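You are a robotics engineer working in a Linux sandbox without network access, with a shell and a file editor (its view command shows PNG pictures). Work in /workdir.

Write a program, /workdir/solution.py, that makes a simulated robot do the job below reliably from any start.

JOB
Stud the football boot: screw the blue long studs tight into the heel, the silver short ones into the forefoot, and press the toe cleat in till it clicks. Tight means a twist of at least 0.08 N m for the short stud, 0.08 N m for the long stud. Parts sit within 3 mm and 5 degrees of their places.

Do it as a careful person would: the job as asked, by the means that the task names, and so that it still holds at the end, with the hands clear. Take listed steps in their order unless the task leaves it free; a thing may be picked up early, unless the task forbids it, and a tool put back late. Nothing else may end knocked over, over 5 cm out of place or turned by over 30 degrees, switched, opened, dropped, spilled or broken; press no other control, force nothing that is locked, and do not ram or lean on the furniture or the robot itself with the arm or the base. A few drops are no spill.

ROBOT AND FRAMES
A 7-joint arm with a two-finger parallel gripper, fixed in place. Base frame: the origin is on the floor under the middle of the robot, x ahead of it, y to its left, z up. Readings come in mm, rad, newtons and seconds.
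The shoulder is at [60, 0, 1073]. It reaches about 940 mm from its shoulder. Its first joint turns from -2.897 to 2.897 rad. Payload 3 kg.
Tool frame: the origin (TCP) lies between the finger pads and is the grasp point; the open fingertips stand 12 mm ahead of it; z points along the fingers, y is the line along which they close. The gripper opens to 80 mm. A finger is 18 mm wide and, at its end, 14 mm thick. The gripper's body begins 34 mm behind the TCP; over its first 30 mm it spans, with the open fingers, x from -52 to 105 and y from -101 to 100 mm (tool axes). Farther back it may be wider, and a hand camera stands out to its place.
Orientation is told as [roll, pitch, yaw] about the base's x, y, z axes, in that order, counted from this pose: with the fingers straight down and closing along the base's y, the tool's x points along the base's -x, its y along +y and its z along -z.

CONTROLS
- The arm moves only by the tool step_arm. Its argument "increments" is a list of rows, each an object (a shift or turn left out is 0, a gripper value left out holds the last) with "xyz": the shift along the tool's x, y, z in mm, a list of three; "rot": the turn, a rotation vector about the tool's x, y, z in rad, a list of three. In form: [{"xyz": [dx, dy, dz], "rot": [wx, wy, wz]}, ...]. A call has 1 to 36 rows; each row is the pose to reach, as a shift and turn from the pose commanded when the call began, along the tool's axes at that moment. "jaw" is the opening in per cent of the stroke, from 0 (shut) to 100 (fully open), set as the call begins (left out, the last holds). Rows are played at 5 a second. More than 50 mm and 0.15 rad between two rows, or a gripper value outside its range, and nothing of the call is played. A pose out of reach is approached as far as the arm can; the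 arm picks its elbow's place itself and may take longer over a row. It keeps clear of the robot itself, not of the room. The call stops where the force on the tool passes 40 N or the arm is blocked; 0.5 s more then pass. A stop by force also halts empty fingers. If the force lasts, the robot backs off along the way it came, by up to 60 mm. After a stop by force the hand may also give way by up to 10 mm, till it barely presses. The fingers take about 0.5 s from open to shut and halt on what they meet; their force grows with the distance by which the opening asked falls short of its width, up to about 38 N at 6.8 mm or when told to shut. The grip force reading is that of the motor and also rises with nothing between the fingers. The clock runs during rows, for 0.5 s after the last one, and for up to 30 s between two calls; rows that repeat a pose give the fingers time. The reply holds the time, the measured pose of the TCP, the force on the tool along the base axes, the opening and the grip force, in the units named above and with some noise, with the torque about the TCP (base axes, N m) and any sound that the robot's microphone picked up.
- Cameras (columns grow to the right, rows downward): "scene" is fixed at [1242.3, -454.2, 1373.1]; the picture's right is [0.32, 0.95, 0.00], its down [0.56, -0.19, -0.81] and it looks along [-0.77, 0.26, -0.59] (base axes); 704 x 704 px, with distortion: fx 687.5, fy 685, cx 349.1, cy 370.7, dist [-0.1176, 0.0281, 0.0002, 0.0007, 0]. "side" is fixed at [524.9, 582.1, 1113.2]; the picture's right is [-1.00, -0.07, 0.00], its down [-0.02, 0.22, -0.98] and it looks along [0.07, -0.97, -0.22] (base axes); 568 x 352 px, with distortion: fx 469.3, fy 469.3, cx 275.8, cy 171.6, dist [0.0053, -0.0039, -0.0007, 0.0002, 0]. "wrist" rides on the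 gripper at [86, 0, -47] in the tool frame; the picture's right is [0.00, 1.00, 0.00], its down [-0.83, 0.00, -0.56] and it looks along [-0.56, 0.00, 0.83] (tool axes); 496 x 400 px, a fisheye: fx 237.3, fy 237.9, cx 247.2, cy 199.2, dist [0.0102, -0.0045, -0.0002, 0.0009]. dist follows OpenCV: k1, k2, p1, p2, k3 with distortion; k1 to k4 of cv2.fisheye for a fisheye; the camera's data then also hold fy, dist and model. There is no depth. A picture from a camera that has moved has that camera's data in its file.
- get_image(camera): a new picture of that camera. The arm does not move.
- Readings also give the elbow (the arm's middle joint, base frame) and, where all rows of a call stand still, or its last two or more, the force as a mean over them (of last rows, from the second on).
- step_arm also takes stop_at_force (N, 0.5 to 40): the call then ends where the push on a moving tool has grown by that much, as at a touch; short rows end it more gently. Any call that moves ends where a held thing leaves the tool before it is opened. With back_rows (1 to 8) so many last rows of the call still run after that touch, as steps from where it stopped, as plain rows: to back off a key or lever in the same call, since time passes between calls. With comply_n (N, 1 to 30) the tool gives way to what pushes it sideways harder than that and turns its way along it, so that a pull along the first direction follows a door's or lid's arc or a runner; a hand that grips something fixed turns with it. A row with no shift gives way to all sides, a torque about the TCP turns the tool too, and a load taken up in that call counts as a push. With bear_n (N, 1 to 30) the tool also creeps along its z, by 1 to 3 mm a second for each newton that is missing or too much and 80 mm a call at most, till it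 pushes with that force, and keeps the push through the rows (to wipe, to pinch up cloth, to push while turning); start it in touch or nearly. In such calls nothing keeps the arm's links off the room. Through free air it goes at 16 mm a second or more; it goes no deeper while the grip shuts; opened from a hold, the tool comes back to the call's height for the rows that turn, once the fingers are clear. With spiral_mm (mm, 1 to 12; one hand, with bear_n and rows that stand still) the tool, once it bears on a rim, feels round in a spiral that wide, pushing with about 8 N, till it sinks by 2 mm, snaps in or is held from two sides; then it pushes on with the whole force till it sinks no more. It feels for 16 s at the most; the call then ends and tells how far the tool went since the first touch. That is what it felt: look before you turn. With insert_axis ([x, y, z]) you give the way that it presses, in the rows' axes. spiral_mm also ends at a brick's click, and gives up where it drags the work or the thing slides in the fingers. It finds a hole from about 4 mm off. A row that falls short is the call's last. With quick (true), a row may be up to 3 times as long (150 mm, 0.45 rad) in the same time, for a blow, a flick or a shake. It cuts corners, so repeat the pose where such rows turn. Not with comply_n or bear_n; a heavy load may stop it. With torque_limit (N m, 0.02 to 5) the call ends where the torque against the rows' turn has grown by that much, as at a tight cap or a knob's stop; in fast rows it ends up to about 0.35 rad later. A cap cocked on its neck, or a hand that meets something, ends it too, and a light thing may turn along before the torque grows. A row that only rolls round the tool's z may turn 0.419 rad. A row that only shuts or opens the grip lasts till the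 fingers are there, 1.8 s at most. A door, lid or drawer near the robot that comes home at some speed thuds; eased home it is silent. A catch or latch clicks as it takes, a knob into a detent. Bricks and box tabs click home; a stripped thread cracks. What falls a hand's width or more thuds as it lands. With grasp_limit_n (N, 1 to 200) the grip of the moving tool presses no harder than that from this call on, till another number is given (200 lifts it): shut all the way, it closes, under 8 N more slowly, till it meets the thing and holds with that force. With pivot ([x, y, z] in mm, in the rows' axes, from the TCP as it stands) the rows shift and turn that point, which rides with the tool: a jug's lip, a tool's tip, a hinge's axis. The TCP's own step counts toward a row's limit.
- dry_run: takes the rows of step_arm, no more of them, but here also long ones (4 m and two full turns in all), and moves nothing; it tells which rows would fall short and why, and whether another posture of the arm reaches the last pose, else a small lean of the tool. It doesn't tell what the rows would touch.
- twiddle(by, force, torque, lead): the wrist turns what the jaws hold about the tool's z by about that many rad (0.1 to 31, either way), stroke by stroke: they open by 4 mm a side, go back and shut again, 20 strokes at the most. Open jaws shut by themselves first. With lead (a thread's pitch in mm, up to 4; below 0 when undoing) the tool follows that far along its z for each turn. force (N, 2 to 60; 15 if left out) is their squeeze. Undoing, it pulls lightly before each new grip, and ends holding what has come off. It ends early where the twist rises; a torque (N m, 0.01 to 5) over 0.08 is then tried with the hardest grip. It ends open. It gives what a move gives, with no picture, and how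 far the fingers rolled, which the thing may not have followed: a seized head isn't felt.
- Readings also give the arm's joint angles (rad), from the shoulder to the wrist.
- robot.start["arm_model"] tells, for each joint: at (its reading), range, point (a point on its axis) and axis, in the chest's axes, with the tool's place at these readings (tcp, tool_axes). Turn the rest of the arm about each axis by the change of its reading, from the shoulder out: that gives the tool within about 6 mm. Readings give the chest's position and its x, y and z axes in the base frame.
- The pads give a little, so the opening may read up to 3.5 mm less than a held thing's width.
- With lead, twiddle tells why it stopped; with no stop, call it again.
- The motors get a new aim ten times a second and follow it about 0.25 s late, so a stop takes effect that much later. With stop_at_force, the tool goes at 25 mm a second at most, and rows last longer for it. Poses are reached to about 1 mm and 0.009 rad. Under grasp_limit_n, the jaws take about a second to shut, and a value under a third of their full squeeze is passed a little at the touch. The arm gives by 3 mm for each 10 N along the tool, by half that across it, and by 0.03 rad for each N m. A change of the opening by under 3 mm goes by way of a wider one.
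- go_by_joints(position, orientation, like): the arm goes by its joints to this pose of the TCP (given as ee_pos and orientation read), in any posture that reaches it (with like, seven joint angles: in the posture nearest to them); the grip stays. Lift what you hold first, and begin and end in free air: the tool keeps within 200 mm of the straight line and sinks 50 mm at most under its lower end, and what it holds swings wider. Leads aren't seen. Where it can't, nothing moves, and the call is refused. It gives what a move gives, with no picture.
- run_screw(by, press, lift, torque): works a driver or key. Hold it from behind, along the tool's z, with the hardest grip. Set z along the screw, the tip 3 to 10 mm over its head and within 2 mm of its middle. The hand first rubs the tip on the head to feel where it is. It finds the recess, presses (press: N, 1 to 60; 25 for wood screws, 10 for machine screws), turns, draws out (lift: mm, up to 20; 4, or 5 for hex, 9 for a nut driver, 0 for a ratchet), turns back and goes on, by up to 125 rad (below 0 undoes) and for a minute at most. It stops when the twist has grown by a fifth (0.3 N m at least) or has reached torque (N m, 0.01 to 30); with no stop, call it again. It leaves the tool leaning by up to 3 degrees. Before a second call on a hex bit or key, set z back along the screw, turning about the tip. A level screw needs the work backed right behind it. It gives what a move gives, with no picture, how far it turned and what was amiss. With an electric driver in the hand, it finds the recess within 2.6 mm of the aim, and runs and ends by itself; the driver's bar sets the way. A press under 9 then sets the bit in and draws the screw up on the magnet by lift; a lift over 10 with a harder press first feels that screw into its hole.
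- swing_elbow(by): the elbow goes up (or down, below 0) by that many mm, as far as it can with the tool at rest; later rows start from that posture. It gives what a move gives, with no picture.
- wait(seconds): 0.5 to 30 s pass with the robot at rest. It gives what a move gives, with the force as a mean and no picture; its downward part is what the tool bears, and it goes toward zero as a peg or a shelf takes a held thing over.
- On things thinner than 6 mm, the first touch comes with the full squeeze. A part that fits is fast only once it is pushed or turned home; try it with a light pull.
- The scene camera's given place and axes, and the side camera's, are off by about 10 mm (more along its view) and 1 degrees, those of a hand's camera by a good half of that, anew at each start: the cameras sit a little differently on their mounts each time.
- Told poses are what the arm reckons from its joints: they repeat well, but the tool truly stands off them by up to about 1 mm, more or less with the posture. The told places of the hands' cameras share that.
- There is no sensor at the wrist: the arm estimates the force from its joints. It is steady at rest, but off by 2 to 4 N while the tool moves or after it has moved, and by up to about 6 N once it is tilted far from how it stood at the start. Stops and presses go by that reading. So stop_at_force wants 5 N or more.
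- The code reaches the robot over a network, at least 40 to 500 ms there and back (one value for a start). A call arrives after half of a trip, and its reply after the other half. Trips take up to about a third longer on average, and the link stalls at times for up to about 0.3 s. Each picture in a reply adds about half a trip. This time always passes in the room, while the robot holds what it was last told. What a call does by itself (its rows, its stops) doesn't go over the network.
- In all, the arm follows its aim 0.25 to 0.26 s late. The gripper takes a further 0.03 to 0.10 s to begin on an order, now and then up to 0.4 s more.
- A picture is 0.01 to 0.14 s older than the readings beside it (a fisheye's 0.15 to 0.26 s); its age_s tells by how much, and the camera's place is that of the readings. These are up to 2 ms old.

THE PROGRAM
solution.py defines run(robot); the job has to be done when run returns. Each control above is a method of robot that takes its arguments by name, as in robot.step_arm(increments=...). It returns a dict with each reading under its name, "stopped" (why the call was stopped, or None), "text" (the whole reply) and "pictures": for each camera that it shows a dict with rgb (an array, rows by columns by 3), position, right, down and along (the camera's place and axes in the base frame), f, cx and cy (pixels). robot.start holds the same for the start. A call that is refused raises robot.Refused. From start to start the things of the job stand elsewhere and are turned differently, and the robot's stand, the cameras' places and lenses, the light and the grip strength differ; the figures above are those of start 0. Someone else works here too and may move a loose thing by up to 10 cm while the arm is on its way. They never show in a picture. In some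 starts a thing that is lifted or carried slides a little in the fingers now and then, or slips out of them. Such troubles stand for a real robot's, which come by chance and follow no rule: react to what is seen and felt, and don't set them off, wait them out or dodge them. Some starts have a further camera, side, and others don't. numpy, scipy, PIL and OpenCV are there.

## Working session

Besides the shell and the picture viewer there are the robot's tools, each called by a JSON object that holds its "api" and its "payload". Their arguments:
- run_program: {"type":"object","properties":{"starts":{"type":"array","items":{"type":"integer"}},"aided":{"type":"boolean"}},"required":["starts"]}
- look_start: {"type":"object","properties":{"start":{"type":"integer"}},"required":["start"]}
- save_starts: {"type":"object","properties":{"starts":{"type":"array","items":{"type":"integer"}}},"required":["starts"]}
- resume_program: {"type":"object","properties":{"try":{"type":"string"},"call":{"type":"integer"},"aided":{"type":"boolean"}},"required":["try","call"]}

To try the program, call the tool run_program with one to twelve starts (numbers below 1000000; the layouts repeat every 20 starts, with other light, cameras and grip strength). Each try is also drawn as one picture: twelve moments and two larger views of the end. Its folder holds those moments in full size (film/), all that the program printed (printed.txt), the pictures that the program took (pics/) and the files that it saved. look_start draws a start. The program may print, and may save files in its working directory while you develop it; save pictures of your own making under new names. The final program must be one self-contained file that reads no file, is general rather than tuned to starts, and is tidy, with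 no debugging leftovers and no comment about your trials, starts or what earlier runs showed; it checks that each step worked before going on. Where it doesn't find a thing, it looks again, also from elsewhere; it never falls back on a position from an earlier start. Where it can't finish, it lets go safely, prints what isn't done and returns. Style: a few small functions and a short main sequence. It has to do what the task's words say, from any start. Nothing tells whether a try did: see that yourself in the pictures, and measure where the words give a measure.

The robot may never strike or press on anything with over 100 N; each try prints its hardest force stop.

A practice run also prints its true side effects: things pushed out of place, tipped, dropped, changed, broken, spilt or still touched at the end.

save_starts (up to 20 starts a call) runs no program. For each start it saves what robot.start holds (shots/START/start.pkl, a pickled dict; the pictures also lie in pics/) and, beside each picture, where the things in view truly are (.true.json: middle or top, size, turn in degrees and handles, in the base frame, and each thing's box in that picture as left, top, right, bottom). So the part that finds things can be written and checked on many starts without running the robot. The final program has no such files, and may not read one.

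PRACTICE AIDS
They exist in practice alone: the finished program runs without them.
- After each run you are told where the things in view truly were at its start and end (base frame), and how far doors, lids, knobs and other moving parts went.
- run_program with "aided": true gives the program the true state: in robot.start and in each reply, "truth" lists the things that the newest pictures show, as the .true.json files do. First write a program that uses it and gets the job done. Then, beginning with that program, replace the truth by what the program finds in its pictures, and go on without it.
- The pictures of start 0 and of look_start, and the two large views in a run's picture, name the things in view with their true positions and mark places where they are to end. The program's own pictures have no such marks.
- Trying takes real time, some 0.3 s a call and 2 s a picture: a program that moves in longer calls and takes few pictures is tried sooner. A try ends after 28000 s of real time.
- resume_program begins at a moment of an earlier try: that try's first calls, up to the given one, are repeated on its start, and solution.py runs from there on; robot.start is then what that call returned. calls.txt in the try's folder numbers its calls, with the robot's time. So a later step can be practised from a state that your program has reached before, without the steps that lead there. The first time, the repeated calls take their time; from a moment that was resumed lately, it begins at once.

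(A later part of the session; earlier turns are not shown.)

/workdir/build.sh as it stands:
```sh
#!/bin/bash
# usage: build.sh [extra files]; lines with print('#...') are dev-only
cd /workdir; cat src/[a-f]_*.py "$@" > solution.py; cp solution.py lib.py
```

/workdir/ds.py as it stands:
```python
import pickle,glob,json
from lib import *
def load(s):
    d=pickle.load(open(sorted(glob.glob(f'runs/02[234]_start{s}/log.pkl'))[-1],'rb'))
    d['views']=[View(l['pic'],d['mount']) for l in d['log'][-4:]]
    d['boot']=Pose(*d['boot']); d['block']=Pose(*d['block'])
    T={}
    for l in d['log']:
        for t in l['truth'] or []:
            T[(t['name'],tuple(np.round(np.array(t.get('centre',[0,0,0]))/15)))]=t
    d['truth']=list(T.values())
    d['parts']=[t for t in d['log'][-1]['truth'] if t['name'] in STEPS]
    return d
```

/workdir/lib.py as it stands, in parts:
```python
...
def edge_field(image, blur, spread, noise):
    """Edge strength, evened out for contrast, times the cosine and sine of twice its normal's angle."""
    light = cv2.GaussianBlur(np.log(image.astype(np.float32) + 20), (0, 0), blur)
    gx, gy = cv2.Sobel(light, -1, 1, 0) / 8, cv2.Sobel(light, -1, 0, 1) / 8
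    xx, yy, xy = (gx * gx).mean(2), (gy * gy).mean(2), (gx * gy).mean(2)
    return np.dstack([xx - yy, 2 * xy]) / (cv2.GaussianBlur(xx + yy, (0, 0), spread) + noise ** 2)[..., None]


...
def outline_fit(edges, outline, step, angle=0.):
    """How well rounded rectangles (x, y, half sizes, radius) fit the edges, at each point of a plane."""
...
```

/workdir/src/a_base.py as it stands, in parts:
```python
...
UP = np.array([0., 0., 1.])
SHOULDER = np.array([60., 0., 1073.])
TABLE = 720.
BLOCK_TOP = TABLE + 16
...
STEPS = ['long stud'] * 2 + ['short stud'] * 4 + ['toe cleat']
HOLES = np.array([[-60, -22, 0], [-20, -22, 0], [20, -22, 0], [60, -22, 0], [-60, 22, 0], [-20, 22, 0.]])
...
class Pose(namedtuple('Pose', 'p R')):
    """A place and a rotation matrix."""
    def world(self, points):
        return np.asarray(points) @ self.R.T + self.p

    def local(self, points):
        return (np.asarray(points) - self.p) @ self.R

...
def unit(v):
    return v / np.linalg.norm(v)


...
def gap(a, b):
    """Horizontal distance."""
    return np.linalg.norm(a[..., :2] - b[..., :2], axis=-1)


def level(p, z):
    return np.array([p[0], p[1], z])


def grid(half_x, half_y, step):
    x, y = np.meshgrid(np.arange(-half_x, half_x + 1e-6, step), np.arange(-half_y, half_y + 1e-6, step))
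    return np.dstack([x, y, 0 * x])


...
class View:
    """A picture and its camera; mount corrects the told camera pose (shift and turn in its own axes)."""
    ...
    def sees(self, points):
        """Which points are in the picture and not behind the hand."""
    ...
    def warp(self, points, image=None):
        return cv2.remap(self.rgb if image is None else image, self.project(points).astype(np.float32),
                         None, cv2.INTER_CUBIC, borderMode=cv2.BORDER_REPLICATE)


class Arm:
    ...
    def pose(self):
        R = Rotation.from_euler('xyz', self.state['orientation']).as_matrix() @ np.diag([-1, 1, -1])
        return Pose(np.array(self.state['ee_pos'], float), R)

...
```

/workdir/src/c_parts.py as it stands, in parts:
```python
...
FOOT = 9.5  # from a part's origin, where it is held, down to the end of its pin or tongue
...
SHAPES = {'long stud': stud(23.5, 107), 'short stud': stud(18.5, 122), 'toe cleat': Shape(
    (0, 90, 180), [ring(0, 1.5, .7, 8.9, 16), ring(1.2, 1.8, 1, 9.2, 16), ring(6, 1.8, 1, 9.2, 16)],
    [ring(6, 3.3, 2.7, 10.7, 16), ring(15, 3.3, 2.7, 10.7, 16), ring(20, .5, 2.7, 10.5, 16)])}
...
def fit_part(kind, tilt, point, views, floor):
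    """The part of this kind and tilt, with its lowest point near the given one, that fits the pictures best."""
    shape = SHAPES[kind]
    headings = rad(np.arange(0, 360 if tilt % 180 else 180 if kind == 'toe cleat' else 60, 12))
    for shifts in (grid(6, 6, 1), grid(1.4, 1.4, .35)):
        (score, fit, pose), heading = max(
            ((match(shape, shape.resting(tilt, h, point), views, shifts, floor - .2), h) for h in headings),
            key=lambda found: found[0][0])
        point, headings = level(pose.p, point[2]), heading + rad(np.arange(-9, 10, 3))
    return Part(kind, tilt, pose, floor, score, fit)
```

```bash
cd /workdir && cat > t2.py <<'E'
from ds import *
import time,sys
from scipy.ndimage import maximum_filter
B=pickle.load(open('blocks.pkl','rb'))
def beyond(pose, half, points):
    return (abs(pose.local(points))[..., :2] - half).max(-1)
def spots(views, block, centre, radius):
    points = grid(radius+30, radius+30, 2) + level(centre, TABLE + 10)
    on = beyond(block, (85, 45), points) < 0
    points[on, 2] += 12
    maps = []
    for view in views:
        top = view.warp(points)
        odd = np.log(top + 20.) - np.log(cv2.medianBlur(top, 21) + 20.)
        odd = cv2.GaussianBlur(np.linalg.norm(odd, axis=2).clip(0, .6), (0, 0), 2)
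        maps.append(np.where(view.sees(points), odd, np.nan))
    score = np.ma.masked_invalid(maps)
    score = np.where(score.count(0) > 1, (score.min(0) + np.ma.median(score, 0)).filled(0) / 2, 0)
    peaks = (score == maximum_filter(score, 7)) & (score > .1) & (gap(points, centre) < radius)
    return points[peaks], score[peaks], score
ims=[]
for s in range(60,80):
    d=load(s); block=Pose(*B[s]); P,S,M=spots(d['views'],block,block.p,260)
    C=np.array([t['centre'] for t in d['parts']]); D=gap(P[:,None],C[None])
    good=D.argmin(0); bad=np.setdiff1d(np.arange(len(P)),good); 
    near=bad[gap(P[bad],block.p)<200]
    print(s,'err',D.min(0).round(0),'sc',S[good].round(2),'false',np.sort(S[near])[::-1][:5].round(2),len(bad))
    ims.append((M*400).clip(0,255).astype(np.uint8))
cv2.imwrite('v/a.png',np.vstack([np.hstack(ims[i:i+5]) for i in range(0,20,5)]))
E
python3 t2.py
```

```text
60 err [ 2.  3.  2.  1.  3.  3. 13.] sc [0.45 0.46 0.32 0.53 0.56 0.55 0.54] false [0.51 0.46 0.46 0.41 0.41] 56
61 err [2. 3. 1. 5. 2. 1. 3.] sc [0.42 0.44 0.56 0.48 0.51 0.55 0.52] false [0.49 0.44 0.41 0.4  0.39] 33
62 err [14.  4.  5.  3.  2.  2.  7.] sc [0.46 0.45 0.44 0.45 0.56 0.56 0.41] false [0.45 0.42 0.41 0.37 0.3 ] 48
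63 err [1. 2. 1. 1. 1. 1. 2.] sc [0.38 0.44 0.42 0.44 0.57 0.55 0.5 ] false [0.5  0.49 0.46 0.45 0.43] 63
64 err [ 2.  1.  2. 12.  1.  1.  6.] sc [0.43 0.39 0.47 0.2  0.55 0.55 0.54] false [0.54 0.47 0.43 0.42 0.42] 36
65 err [3. 1. 1. 6. 2. 1. 8.] sc [0.43 0.43 0.46 0.24 0.56 0.53 0.41] false [0.4  0.39 0.38 0.36 0.35] 48
66 err [1. 3. 1. 4. 1. 0. 2.] sc [0.49 0.41 0.3  0.41 0.56 0.54 0.31] false [0.54 0.5  0.45 0.42 0.39] 56
67 err [3. 1. 2. 2. 2. 2. 5.] sc [0.44 0.41 0.45 0.42 0.56 0.5  0.55] false [0.46 0.45 0.44 0.41 0.41] 49
68 err [ 3.  2.  0. 15.  1.  0.  7.] sc [0.43 0.45 0.39 0.52 0.55 0.54 0.47] false [0.52 0.48 0.46 0.42 0.36] 49
69 err [1. 1. 3. 5. 0. 1. 3.] sc [0.39 0.47 0.25 0.51 0.54 0.55 0.5 ] false [0.47 0.41 0.41 0.39 0.38] 44
70 err [ 2.  4.  1.  2. 14.  2.  2.] sc [0.43 0.28 0.38 0.21 0.54 0.52 0.51] false [0.41 0.4  0.39 0.3  0.28] 43
71 err [2. 4. 4. 3. 2. 2. 2.] sc [0.51 0.43 0.44 0.43 0.55 0.52 0.41] false [0.51 0.45 0.42 0.37 0.34] 38
72 err [ 7.  2.  2.  0.  2.  3. 13.] sc [0.33 0.45 0.55 0.45 0.54 0.56 0.37] false [0.51 0.51 0.44 0.42 0.4 ] 53
73 err [ 1. 28.  1.  2.  2.  2.  3.] sc [0.46 0.36 0.5  0.43 0.52 0.52 0.51] false [0.5  0.45 0.4  0.3  0.25] 46
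74 err [2. 1. 2. 1. 2. 1. 3.] sc [0.44 0.43 0.45 0.54 0.57 0.49 0.49] false [0.54 0.47 0.45 0.44 0.43] 50
75 err [1. 1. 1. 2. 1. 0. 1.] sc [0.39 0.39 0.51 0.43 0.53 0.55 0.59] false [0.51 0.46 0.46 0.4  0.37] 53
76 err [2. 2. 0. 1. 1. 1. 1.] sc [0.44 0.31 0.3  0.46 0.53 0.56 0.59] false [0.47 0.46 0.42 0.39 0.39] 40
77 err [ 2. 10.  2. 12.  1.  5.  3.] sc [0.52 0.19 0.5  0.32 0.51 0.53 0.5 ] false [0.52 0.36 0.32 0.27 0.26] 42
78 err [3. 2. 3. 8. 3. 2. 7.] sc [0.49 0.43 0.42 0.28 0.52 0.54 0.5 ] false [0.51 0.43 0.42 0.42 0.39] 43
79 err [2. 2. 1. 1. 2. 3. 2.] sc [0.44 0.43 0.45 0.45 0.56 0.55 0.53] false [0.51 0.49 0.46 0.43 0.4 ] 72
```

View /workdir/v/a.png

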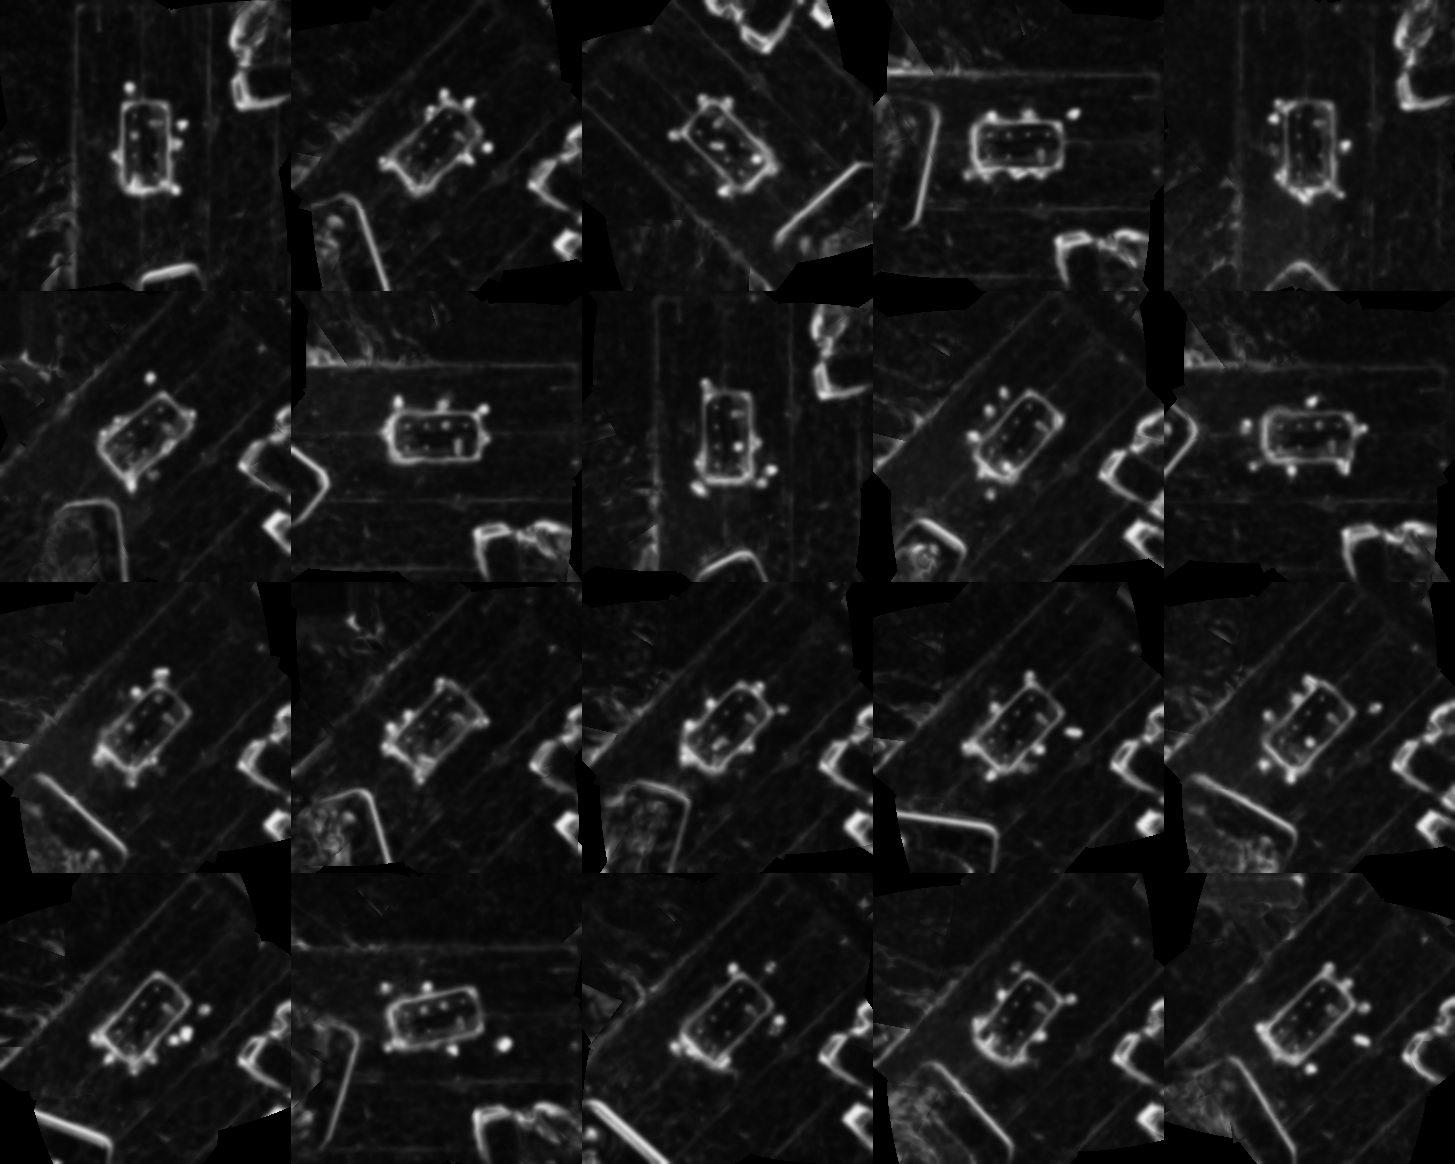

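```bash
cd /workdir && cat > t2.py <<'E'
from ds import *
import time,sys
from scipy.ndimage import maximum_filter
B=pickle.load(open('blocks.pkl','rb'))
def beyond(pose, half, points):
    return (abs(pose.local(points))[..., :2] - half).max(-1)
def oddness(view, block, points):
    """How unlike the table or the block behind it each point looks."""
    light = np.log(view.warp(points).astype(np.float32) + 20)
    ray = points - view.camera.p
    behind = np.min([beyond(block, (85, 45), points + ray * (z - points[..., 2:]) / ray[..., 2:])
                     for z in (TABLE, TABLE + 8, BLOCK_TOP)], 0)
    odd = 0
    for zone in (behind > 2.5, behind < -2.5):
        weight = zone = np.float32(zone & view.sees(points))
        for _ in range(2):
            usual = cv2.GaussianBlur(light * weight[..., None], (0, 0), 9) / (cv2.GaussianBlur(weight, (0, 0), 9)[..., None] + 1e-6)
            d = light - usual
            m = d.mean(2)
            off = np.hypot(np.where(m > 0, m, .5 * m), 3 * np.linalg.norm(d - m[..., None], axis=2))
            weight = zone / (1 + (off / .1) ** 2)
        odd = odd + zone * off.clip(0, .5)
    return np.ma.array(cv2.GaussianBlur(odd, (0, 0), 2), mask=~view.sees(points))
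def spots(views, block, centre, radius):
    points = grid(radius+30, radius+30, 2) + level(centre, TABLE + 10)
    out=[]
    for z,zone in ((0,1),(14,-1)):
        P=points+z*UP
        odd = np.ma.array([oddness(view, block, P) for view in views])
        out.append((odd.count(0) > 1) * (odd.min(0) + np.ma.median(odd, 0)).filled(0) / 2)
    score=np.where(beyond(block,(85,45),points)<0,out[1],out[0])
    peaks = (score == maximum_filter(score, 7)) & (score > .1) & (gap(points, centre) < radius)
    return points[peaks], score[peaks], score
if __name__=='__main__':
  ims=[]
  for s in range(60,80):
    d=load(s); block=Pose(*B[s]); P,S,M=spots(d['views'],block,block.p,260)
    C=np.array([t['centre'] for t in d['parts']]); D=gap(P[:,None],C[None])
    good=D.argmin(0); bad=np.setdiff1d(np.arange(len(P)),good); 
    near=bad[gap(P[bad],block.p)<150]
    print(s,'err',D.min(0).round(0),'sc',S[good].round(2),'false',np.sort(S[near])[::-1][:5].round(2),len(bad))
    ims.append((M*500).clip(0,255).astype(np.uint8))
  cv2.imwrite('v/a.png',np.vstack([np.hstack(ims[i:i+5]) for i in range(0,20,5)]))
E
time python3 t2.py
```

```text
60 err [4. 1. 2. 1. 3. 3. 3.] sc [0.41 0.37 0.35 0.43 0.48 0.47 0.46] false [0.2  0.19 0.18 0.17 0.15] 45
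61 err [3. 3. 1. 5. 2. 2. 2.] sc [0.34 0.35 0.44 0.4  0.49 0.47 0.43] false [0.18 0.16 0.16 0.16 0.15] 42
62 err [2. 3. 5. 3. 2. 4. 2.] sc [0.35 0.39 0.35 0.38 0.48 0.48 0.41] false [0.21 0.18 0.17 0.16 0.15] 48
63 err [1. 2. 3. 2. 2. 2. 3.] sc [0.35 0.4  0.38 0.39 0.48 0.47 0.44] false [0.21 0.2  0.18 0.16 0.15] 54
64 err [2. 1. 1. 2. 1. 1. 4.] sc [0.37 0.36 0.4  0.19 0.47 0.47 0.46] false [0.19 0.17 0.16 0.16 0.16] 58
65 err [3. 2. 2. 3. 3. 1. 3.] sc [0.41 0.41 0.43 0.24 0.48 0.48 0.23] false [0.23 0.2  0.18 0.18 0.15] 50
66 err [3. 2. 1. 1. 1. 2. 0.] sc [0.4  0.38 0.31 0.36 0.49 0.48 0.35] false [0.19 0.19 0.18 0.18 0.17] 52
67 err [3. 3. 0. 2. 3. 1. 1.] sc [0.37 0.38 0.35 0.37 0.47 0.48 0.46] false [0.19 0.19 0.18 0.15 0.15] 50
68 err [3. 1. 2. 2. 1. 2. 4.] sc [0.24 0.36 0.36 0.42 0.48 0.47 0.24] false [0.18 0.16 0.16 0.15 0.13] 47
69 err [1. 1. 1. 4. 0. 3. 3.] sc [0.34 0.37 0.31 0.42 0.49 0.48 0.43] false [0.2  0.2  0.18 0.18 0.16] 50
70 err [2. 2. 1. 1. 3. 2. 2.] sc [0.37 0.34 0.32 0.27 0.49 0.49 0.42] false [0.2  0.17 0.17 0.17 0.17] 50
71 err [3. 2. 2. 2. 1. 0. 1.] sc [0.41 0.36 0.39 0.36 0.49 0.48 0.45] false [0.19 0.19 0.19 0.17 0.15] 43
72 err [1. 2. 2. 0. 2. 2. 5.] sc [0.19 0.4  0.45 0.42 0.48 0.48 0.39] false [0.2  0.18 0.17 0.15 0.14] 43
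73 err [2. 4. 1. 2. 1. 1. 5.] sc [0.4  0.25 0.38 0.36 0.47 0.48 0.42] false [0.17 0.16 0.16 0.16 0.15] 45
74 err [2. 1. 2. 3. 1. 1. 3.] sc [0.41 0.35 0.39 0.44 0.48 0.48 0.43] false [0.18 0.18 0.17 0.15 0.15] 51
75 err [1. 2. 2. 2. 2. 0. 1.] sc [0.32 0.34 0.39 0.35 0.47 0.49 0.49] false [0.2  0.2  0.19 0.17 0.16] 46
76 err [0. 1. 2. 1. 1. 1. 1.] sc [0.4  0.37 0.35 0.4  0.49 0.47 0.49] false [0.18 0.18 0.18 0.16 0.16] 45
77 err [ 2. 21.  2.  1.  2.  2.  4.] sc [0.41 0.32 0.32 0.2  0.46 0.48 0.4 ] false [0.25 0.18 0.18 0.17 0.17] 42
78 err [4. 2. 1. 3. 2. 1. 2.] sc [0.38 0.32 0.34 0.15 0.47 0.47 0.44] false [0.17 0.17 0.16 0.15 0.15] 50
79 err [2. 1. 1. 1. 2. 3. 3.] sc [0.38 0.36 0.38 0.38 0.48 0.47 0.43] false [0.22 0.19 0.16 0.16 0.16] 59
real	0m23.004s
user	0m20.718s
sys	0m2.410s
```

View /workdir/v/a.png

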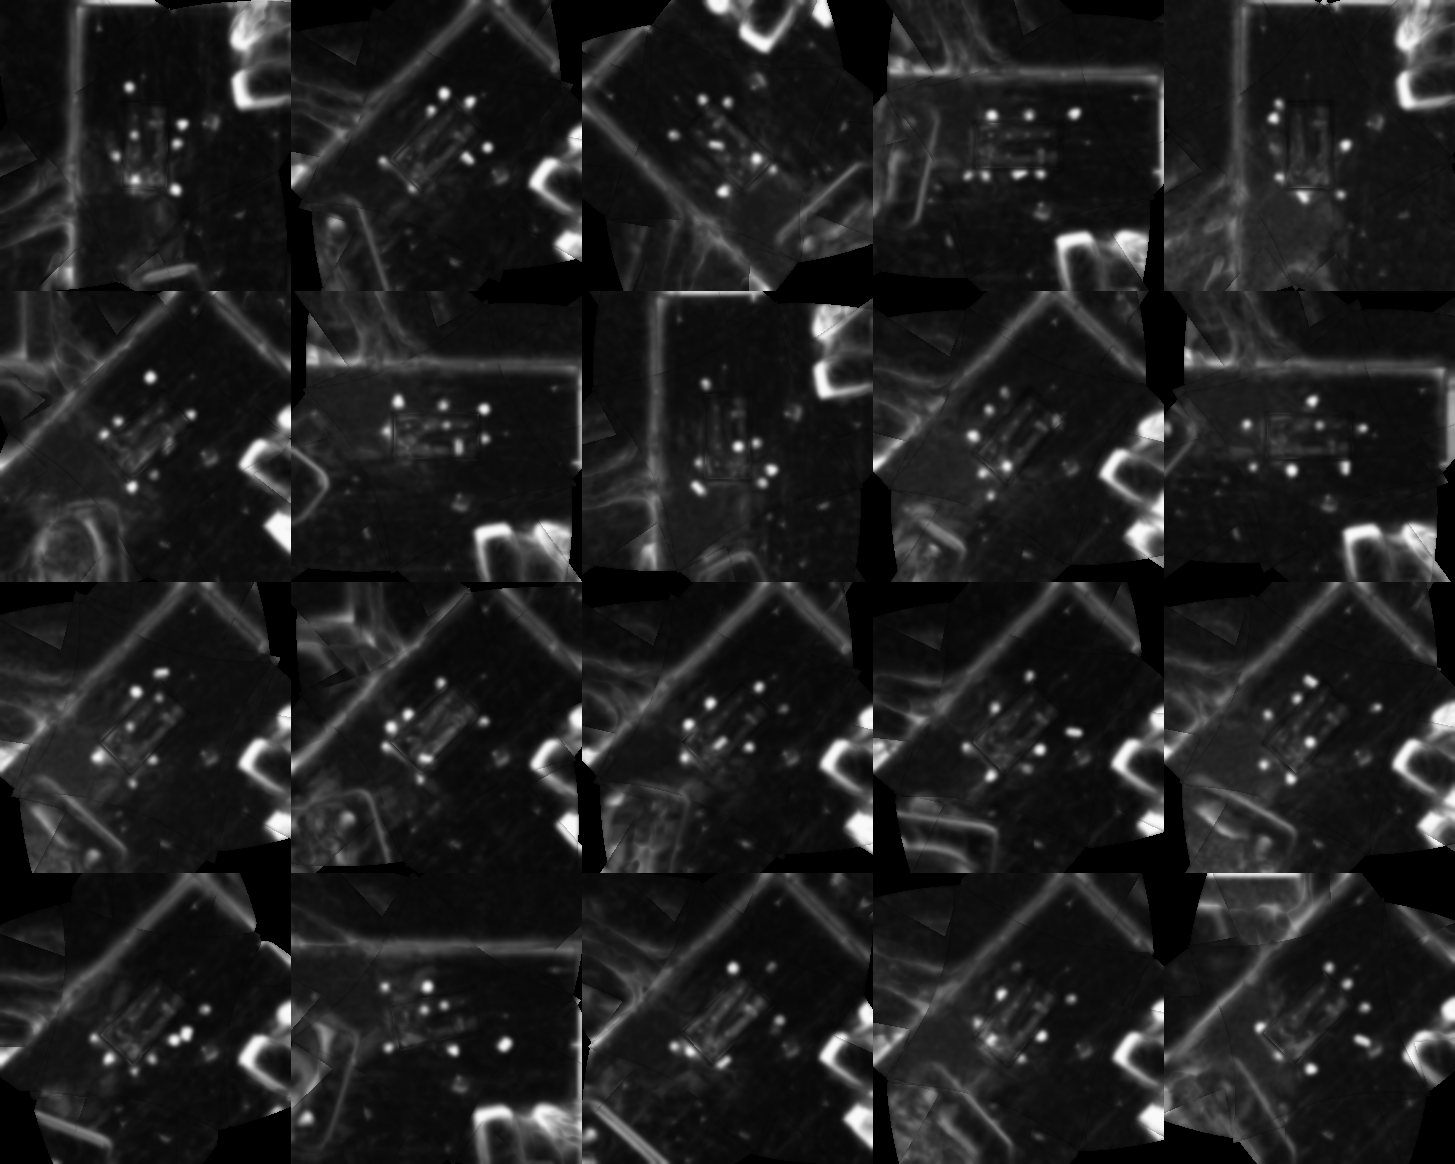

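```bash
cd /workdir && cat > t3.py <<'E'
from t2 import *
def spots2(views, block, centre, radius, radii=(6,7.5,9,10.5),noise=.012,spread=2.5):
    points = grid(radius+30, radius+30, 1) + level(centre, TABLE + 10)
    out=[]
    for z in (0,14):
        P=points+z*UP; S=[]
        for view in views:
            ray = P - view.camera.p
            behind = np.min([beyond(block, (85, 45), P + ray * (z - P[..., 2:]) / ray[..., 2:]) for z in (TABLE, BLOCK_TOP)], 0)
            top=beyond(block, (85, 45), P + ray * (BLOCK_TOP - P[..., 2:]) / ray[..., 2:])
            e=edge_field(view.warp(P), .8, spread, noise)*((abs(behind)>2)&(abs(top)>2))[...,None]
            S.append(np.ma.array(outline_fit(e,[(0,0,r,r,r) for r in radii],1),mask=~view.sees(P)))
        S=np.ma.array(S); out.append((S.count(0)>1)*S.mean(0).filled(0))
    score=np.where(beyond(block,(85,45),points)<0,out[1],out[0])
    peaks = (score == maximum_filter(score, 13)) & (score > .05) & (gap(points, centre) < radius)
    return points[peaks], score[peaks], score
if __name__=='__main__':
  ims=[]
  for s in range(60,80):
    d=load(s); block=Pose(*B[s]); P,S,M=spots2(d['views'],block,block.p,150)
    C=np.array([t['centre'] for t in d['parts']]); D=gap(P[:,None],C[None])
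    good=D.argmin(0); bad=np.setdiff1d(np.arange(len(P)),good); 
    near=bad[gap(P[bad],block.p)<150]
    print(s,'err',D.min(0).round(0),'sc',S[good].round(2),'false',np.sort(S[near])[::-1][:5].round(2),len(bad))
    ims.append((M*300).clip(0,255).astype(np.uint8))
  cv2.imwrite('v/a.png',np.vstack([np.hstack(ims[i:i+5]) for i in range(0,20,5)]))
E
time python3 t3.py
```

```text
60 err [1. 3. 2. 1. 2. 6. 6.] sc [0.53 0.64 0.47 1.01 0.57 0.49 0.29] false [0.28 0.24 0.21 0.21 0.2 ] 136
61 err [1. 2. 2. 3. 4. 2. 8.] sc [0.57 0.67 1.13 0.67 0.4  0.5  0.46] false [0.28 0.23 0.21 0.2  0.17] 114
62 err [1. 3. 4. 3. 2. 4. 5.] sc [0.63 0.64 0.54 0.65 0.77 0.45 0.28] false [0.29 0.22 0.21 0.2  0.18] 142
63 err [1. 3. 1. 1. 1. 3. 5.] sc [0.51 0.5  0.56 0.52 0.52 0.62 0.37] false [0.31 0.24 0.22 0.19 0.18] 138
64 err [2. 1. 2. 3. 1. 2. 6.] sc [0.54 0.6  0.62 0.24 0.48 0.48 0.33] false [0.54 0.25 0.23 0.2  0.19] 136
65 err [3. 0. 0. 3. 3. 2. 6.] sc [0.61 0.6  0.66 0.3  0.48 0.4  0.27] false [0.29 0.21 0.21 0.17 0.17] 125
66 err [0. 1. 2. 3. 3. 2. 8.] sc [0.76 0.57 0.49 0.56 0.52 0.41 0.25] false [0.26 0.19 0.18 0.17 0.16] 141
67 err [2. 2. 1. 2. 4. 1. 7.] sc [0.62 0.58 0.59 0.94 0.42 0.81 0.48] false [0.47 0.28 0.21 0.2  0.18] 142
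68 err [2. 2. 1. 1. 1. 3. 5.] sc [0.28 0.59 0.55 0.61 0.64 0.3  0.31] false [0.3  0.3  0.22 0.17 0.16] 132
69 err [1. 3. 3. 3. 1. 4. 6.] sc [0.56 0.59 0.45 0.76 0.56 0.46 0.29] false [0.4  0.26 0.21 0.2  0.19] 125
70 err [1. 1. 1. 1. 4. 2. 6.] sc [0.64 0.44 0.52 0.46 0.42 0.42 0.51] false [0.48 0.24 0.2  0.19 0.19] 128
71 err [2. 2. 3. 2. 2. 0. 6.] sc [0.82 0.64 0.56 0.61 0.53 0.5  0.24] false [0.23 0.22 0.21 0.2  0.2 ] 115
72 err [1. 2. 2. 1. 2. 2. 6.] sc [0.24 0.67 0.94 0.78 0.45 0.48 0.3 ] false [0.24 0.23 0.19 0.19 0.18] 121
73 err [1. 1. 1. 2. 4. 0. 5.] sc [0.63 0.32 0.78 0.6  0.41 0.56 0.54] false [0.54 0.22 0.21 0.2  0.2 ] 116
74 err [1. 2. 1. 1. 2. 1. 6.] sc [0.49 0.55 0.62 0.87 0.56 0.8  0.29] false [0.32 0.29 0.18 0.17 0.15] 134
75 err [1. 0. 1. 1. 3. 1. 4.] sc [0.46 0.58 0.77 0.68 0.38 0.55 0.51] false [0.51 0.24 0.23 0.21 0.2 ] 132
76 err [1. 3. 3. 0. 1. 2. 6.] sc [0.66 0.51 0.43 0.72 0.58 0.47 0.56] false [0.6  0.28 0.21 0.21 0.18] 125
77 err [3. 2. 1. 2. 0. 3. 7.] sc [1.   0.37 0.97 0.43 0.44 0.52 0.51] false [0.36 0.28 0.24 0.19 0.18] 108
78 err [1. 1. 2. 1. 1. 1. 5.] sc [0.62 0.6  0.46 0.3  0.45 0.44 0.31] false [0.25 0.19 0.18 0.18 0.17] 139
79 err [2. 0. 0. 0. 2. 2. 6.] sc [0.58 0.68 0.6  0.65 0.58 0.43 0.56] false [0.54 0.27 0.2  0.19 0.19] 144
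real	0m20.061s
user	0m18.267s
sys	0m2.331s
```

```bash
cd /workdir && sed -i 's/for shifts in (grid(6, 6, 1), grid(1.4, 1.4, .35)):/for shifts in (grid(7, 7, 1), grid(1.4, 1.4, .35)):/' src/c_parts.py && ./build.sh && cat > t4.py <<'E'
from t3 import *
def blueness(views, p):
    c=np.log(np.median([v.warp(grid(4,4,2)+p).reshape(-1,3).mean(0) for v in views],0)+20)
    return c[2]-c[1]
def identify(point, views, block):
    views=[v for v in views if v.sees(point)]
    out=beyond(block,(85,45),point)
    kinds=['long stud'] if blueness(views,point)>.15 else ['short stud','toe cleat']
    opts=[]
    for kind in kinds:
        for floor in [TABLE]*int(out>-4)+[BLOCK_TOP]*int(out<4):
            opts+=[(kind,t,floor,floor) for t in SHAPES[kind].rests]
        if gap(block.world(HOLES),point).min()<7 and 'stud' in kind: opts.append((kind,0,BLOCK_TOP-5.5,BLOCK_TOP))
    return max((fit_part(k,t,level(point,z),views,f) for k,t,z,f in opts),key=lambda p:p.score)
if __name__=='__main__':
  for s in map(int,sys.argv[1:]):
    t0=time.time()
    d=load(s); block=Pose(*B[s]); P,S,M=spots2(d['views'],block,block.p,170)
    F=[]
    for p in P[S>.18]:
        p=level(p,TABLE+10+14*(beyond(block,(85,45),p)<0))
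        F.append((identify(p,d['views'],block),blueness(d['views'],p)))
    F.sort(key=lambda f:-f[0].score); K=[]
    for f in F:
        if all(gap(f[0].pose.p,k[0].pose.p)>14 for k in K): K.append(f)
    line=''
    for f,b in K[:10]:
        t=min(d['parts'],key=lambda t:gap(np.array(t['centre']),f.pose.p)); e=gap(np.array(t['centre']),f.pose.p)
        line+=f" {f.kind[0]}{f.tilt}:{f.score:.0f}/{f.fit:.2f}"+('' if e<6 and t['name']==f.kind and t['tilt']==f.tilt else '(X)' if e>=6 else f"({t['name'][0]}{t['tilt']})")+(f"b{b:.2f}" if b>.06 else '')
    print(s,len(F),line,round(time.time()-t0),flush=True)
E
export OMP_NUM_THREADS=1 OPENBLAS_NUM_THREADS=1; (python3 t4.py 60 61 62 63 64 65 66 67 68 69 > o1.txt &  python3 t4.py 70 71 72 73 74 75 76 77 78 79 > o2.txt; wait); cat o1.txt o2.txt
```

```text
60 14  t0:186/0.93 l107:147/0.81b0.39 s40:138/0.90(s180) l0:94/0.75b0.46 s0:61/0.64 s0:56/0.63 s0:41/0.58 t180:3/0.46(X) t0:-38/0.34(X) t90:-41/0.33(X) 31
61 12  t180:171/0.89(t0) s40:159/0.96(s180) l107:102/0.71b0.37 s0:83/0.73 s40:51/0.62(s0) l0:32/0.56b0.25 s40:21/0.52(s0) t0:-8/0.43(X) t0:-22/0.36(X) t0:-29/0.37(X) 24
62 12  l0:170/0.98b0.42 t0:159/0.87 l107:108/0.73b0.49 s0:76/0.70 s0:72/0.69 s0:70/0.68 s0:59/0.64 t180:16/0.49(X) t90:-32/0.37(X) s0:-69/0.23(X) 24
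63 12  t0:192/0.99 l107:168/0.89b0.29 l0:97/0.77b0.47 s0:74/0.70 s0:52/0.62 s40:46/0.60(s0) s0:43/0.59 t0:12/0.48(X) t90:-5/0.44(X) t90:-27/0.37(X) 23
64 12  t0:166/0.93 l107:77/0.65b0.52 l107:71/0.63b0.51 s40:65/0.65(s0) s0:60/0.65 s0:42/0.59 t0:30/0.53(X) s122:-6/0.43 s0:-55/0.27(X) 22
65 14  t0:159/0.87 s0:71/0.68 l0:71/0.68b0.52 s0:70/0.68 s0:66/0.67 l0:63/0.65b0.44 t0:27/0.52(X) s122:11/0.48 t0:4/0.46(X) t0:-1/0.44(X) 29
66 12  s0:147/0.93 t0:107/0.73 l90:87/0.68b0.50 s0:85/0.72 s0:80/0.71 l0:74/0.69b0.34 s0:73/0.69 t0:3/0.46(X) t90:1/0.45(X) t90:-36/0.36(X) 22
67 11  t0:264/1.21 l0:188/1.04b0.32 s180:122/0.84 l107:110/0.74b0.53 s0:68/0.68 s0:63/0.66 s0:59/0.65 t180:14/0.48(X) t90:-35/0.36(X) s40:-66/0.24(X) 24
68 12  t180:120/0.72(t0) l0:115/0.80b0.47 s122:85/0.69 l107:84/0.66b0.51 s0:59/0.64 s0:23/0.52 s40:6/0.47(s122) t0:-1/0.45(X) t0:-28/0.33(X) t90:-32/0.32(X) 27
69 14  t180:169/0.86(t0) s40:119/0.84(s122) s0:75/0.68 l107:68/0.62b0.49 s0:59/0.64(s90) l0:58/0.63b0.42 s40:44/0.59(s0) t180:8/0.47(X) t0:-13/0.39(X) s40:-56/0.27(X) 34
70 12  t0:198/1.03 s0:72/0.69 s0:66/0.67 l90:46/0.57b0.48 l0:43/0.59b0.26 s0:32/0.56 t0:24/0.52(X) s0:11/0.49 t180:8/0.47(X) t90:-16/0.41(X) 25
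71 15  t0:162/0.88 s0:132/0.88 l0:90/0.74b0.39 s0:84/0.73 s0:64/0.66 s0:62/0.65 l0:61/0.65b0.47 t0:7/0.47(X) t90:-15/0.41(X) t0:-37/0.34(X) 28
72 11  t180:150/0.79(t0) s40:150/0.93(s0) s40:84/0.72(s0) s0:69/0.68 l0:40/0.58b0.52 l0:35/0.56b0.40 s122:-1/0.45 t0:-9/0.43(X) s40:-70/0.23(X) 23
73 13  t0:178/0.96(t180) s0:113/0.82 l107:107/0.72b0.28 l0:67/0.66b0.34 s0:67/0.67 s40:48/0.60(X) s122:22/0.51 t180:-5/0.44(X) t0:-45/0.32(X) t90:-78/0.24(X) 27
74 10  l0:185/1.02b0.29 t0:184/0.97 s0:148/0.93 l0:105/0.79b0.47 s0:82/0.72 s0:54/0.63 s0:48/0.61(s90) t0:12/0.48(X) t90:-62/0.28(X) 22
75 14  t90:214/0.97 s0:125/0.85 l107:104/0.71b0.35 l0:74/0.68b0.39 s0:60/0.64 s0:41/0.58 s40:35/0.56(s0) t0:13/0.49(X) t0:3/0.46(X) t90:-30/0.38(X) 35
76 11  t90:211/1.06 l107:111/0.73b0.53 s0:85/0.74 l0:77/0.70b0.43 s40:55/0.63(s0) s0:51/0.61 s0:46/0.60 t0:37/0.55(X) t90:-50/0.31(X) 22
77 12  t0:212/1.04 s0:140/0.90(s180) s180:123/0.83 l0:67/0.66b0.30 l0:54/0.62b0.45 s0:14/0.50(s40) s122:2/0.46 t0:-3/0.44(X) t0:-42/0.33(X) 29
78 10  t0:147/0.86 s0:74/0.70 l0:68/0.68b0.38 s0:65/0.67 l0:61/0.65b0.23 s0:47/0.61 t180:6/0.47(X) s122:0/0.45 t90:-39/0.34(X) s40:-67/0.23(X) 24
79 12  t0:202/1.03(t180) l107:167/0.89b0.54 l0:82/0.72b0.48 s0:76/0.70 s0:71/0.68 s0:62/0.65 s40:55/0.62(s0) t0:5/0.46(X) t90:-44/0.33(X) t0:-63/0.27(X) 29
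```

```bash
cd /workdir
cat > t5.py <<'E'
from t2 import *
def table_map(views, block, boot):
    points = grid(500, 500, 5) + level((block.p + boot.p) / 2, TABLE)
    near = abs(beyond(block, (85, 45), points) - 60) < 30
    votes = []
    for view in views:
        hue = np.diff(np.log(view.warp(points, cv2.blur(view.rgb, (3, 3))) + 20.))
        votes.append(np.ma.array(hue, mask=np.dstack([~view.sees(points)] * 2)))
    votes=np.ma.array(votes)
    usual = np.ma.median(votes[-4:, near].reshape(-1,2), 0)
    like = abs(votes - usual).max(3) < .09
    return points, like.mean(0).filled(0) * (like.count(0) > 1), like.count(0)
ims=[]
for s in range(60,80):
    d=load(s); block=Pose(*B[s]); V=[View(l['pic'],d['mount']) for l in d['log'] if l['cam']=='wrist']
    P,share,n=table_map(V,block,d['boot'])
    bare=cv2.morphologyEx(np.uint8(share>.6),cv2.MORPH_OPEN,np.ones((9,9)))
    k,lab,st,_=cv2.connectedComponentsWithStats(bare); big=lab==1+st[1:,4].argmax()
    ij=np.argwhere(big)[:,::-1]; out=unit(block.p[:2]-SHOULDER[:2])*100
    hull=cv2.fillConvexPoly(np.zeros_like(bare),cv2.convexHull(np.int32(np.vstack([ij,ij+out]))),1)
    cl=np.uint8((hull>0)&(share<.2)&(n>1)&(beyond(block,(85,45),P)>30)&(beyond(d['boot'],(135,65),P)>30))
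    cl=cv2.morphologyEx(cl,cv2.MORPH_OPEN,np.ones((7,7)))
    im=np.dstack([share*255]*3).astype(np.uint8); im[cl>0]=(0,0,255); im[big]=im[big]*[1,1,.6]
    im[abs(beyond(d['boot'],(135,65),P))<3]=(0,255,255); im[abs(gap(P,SHOULDER)-740)<3]=(255,0,255)
    for t in d['truth']:
        if 'centre' in t and t['name'] not in STEPS: cv2.circle(im,tuple(np.int32((np.array(t['centre'][:2])-P[0,0,:2])/5)),3,(0,255,0) if 'spray' in t['name'] else (255,0,0),-1)
    ims.append(cv2.resize(im,None,fx=1.5,fy=1.5,interpolation=0))
print({t['name']:t.get('size') for t in d['truth']})
cv2.imwrite('v/a.png',np.vstack([np.hstack(ims[i:i+5]) for i in range(0,20,5)]))
E
time python3 t5.py
```

```text
{'football boot': [269.0, 130.0, 145.0], 'short stud': [16.0, 19.0, 18.0], 'long stud': [16.0, 19.0, 24.0], 'toe cleat': [12.0, 28.0, 20.0], 'shoe cleaner spray trigger': None, 'shoe cleaner spray': [99.0, 52.0, 225.0], 'sponge': None, 'stud block': [170.0, 90.0, 23.0], 'pale buffing brush': [150.0, 46.0, 34.0], 'brown dusting brush': [150.0, 46.0, 34.0], 'black polishing brush': [150.0, 46.0, 34.0], 'bamboo lacing stick': [170.0, 4.0, 4.0], 'cream polishing rag': None, 'black canvas shoe': [256.0, 105.0, 88.0]}
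real	0m6.457s
user	0m5.856s
sys	0m0.413s
```

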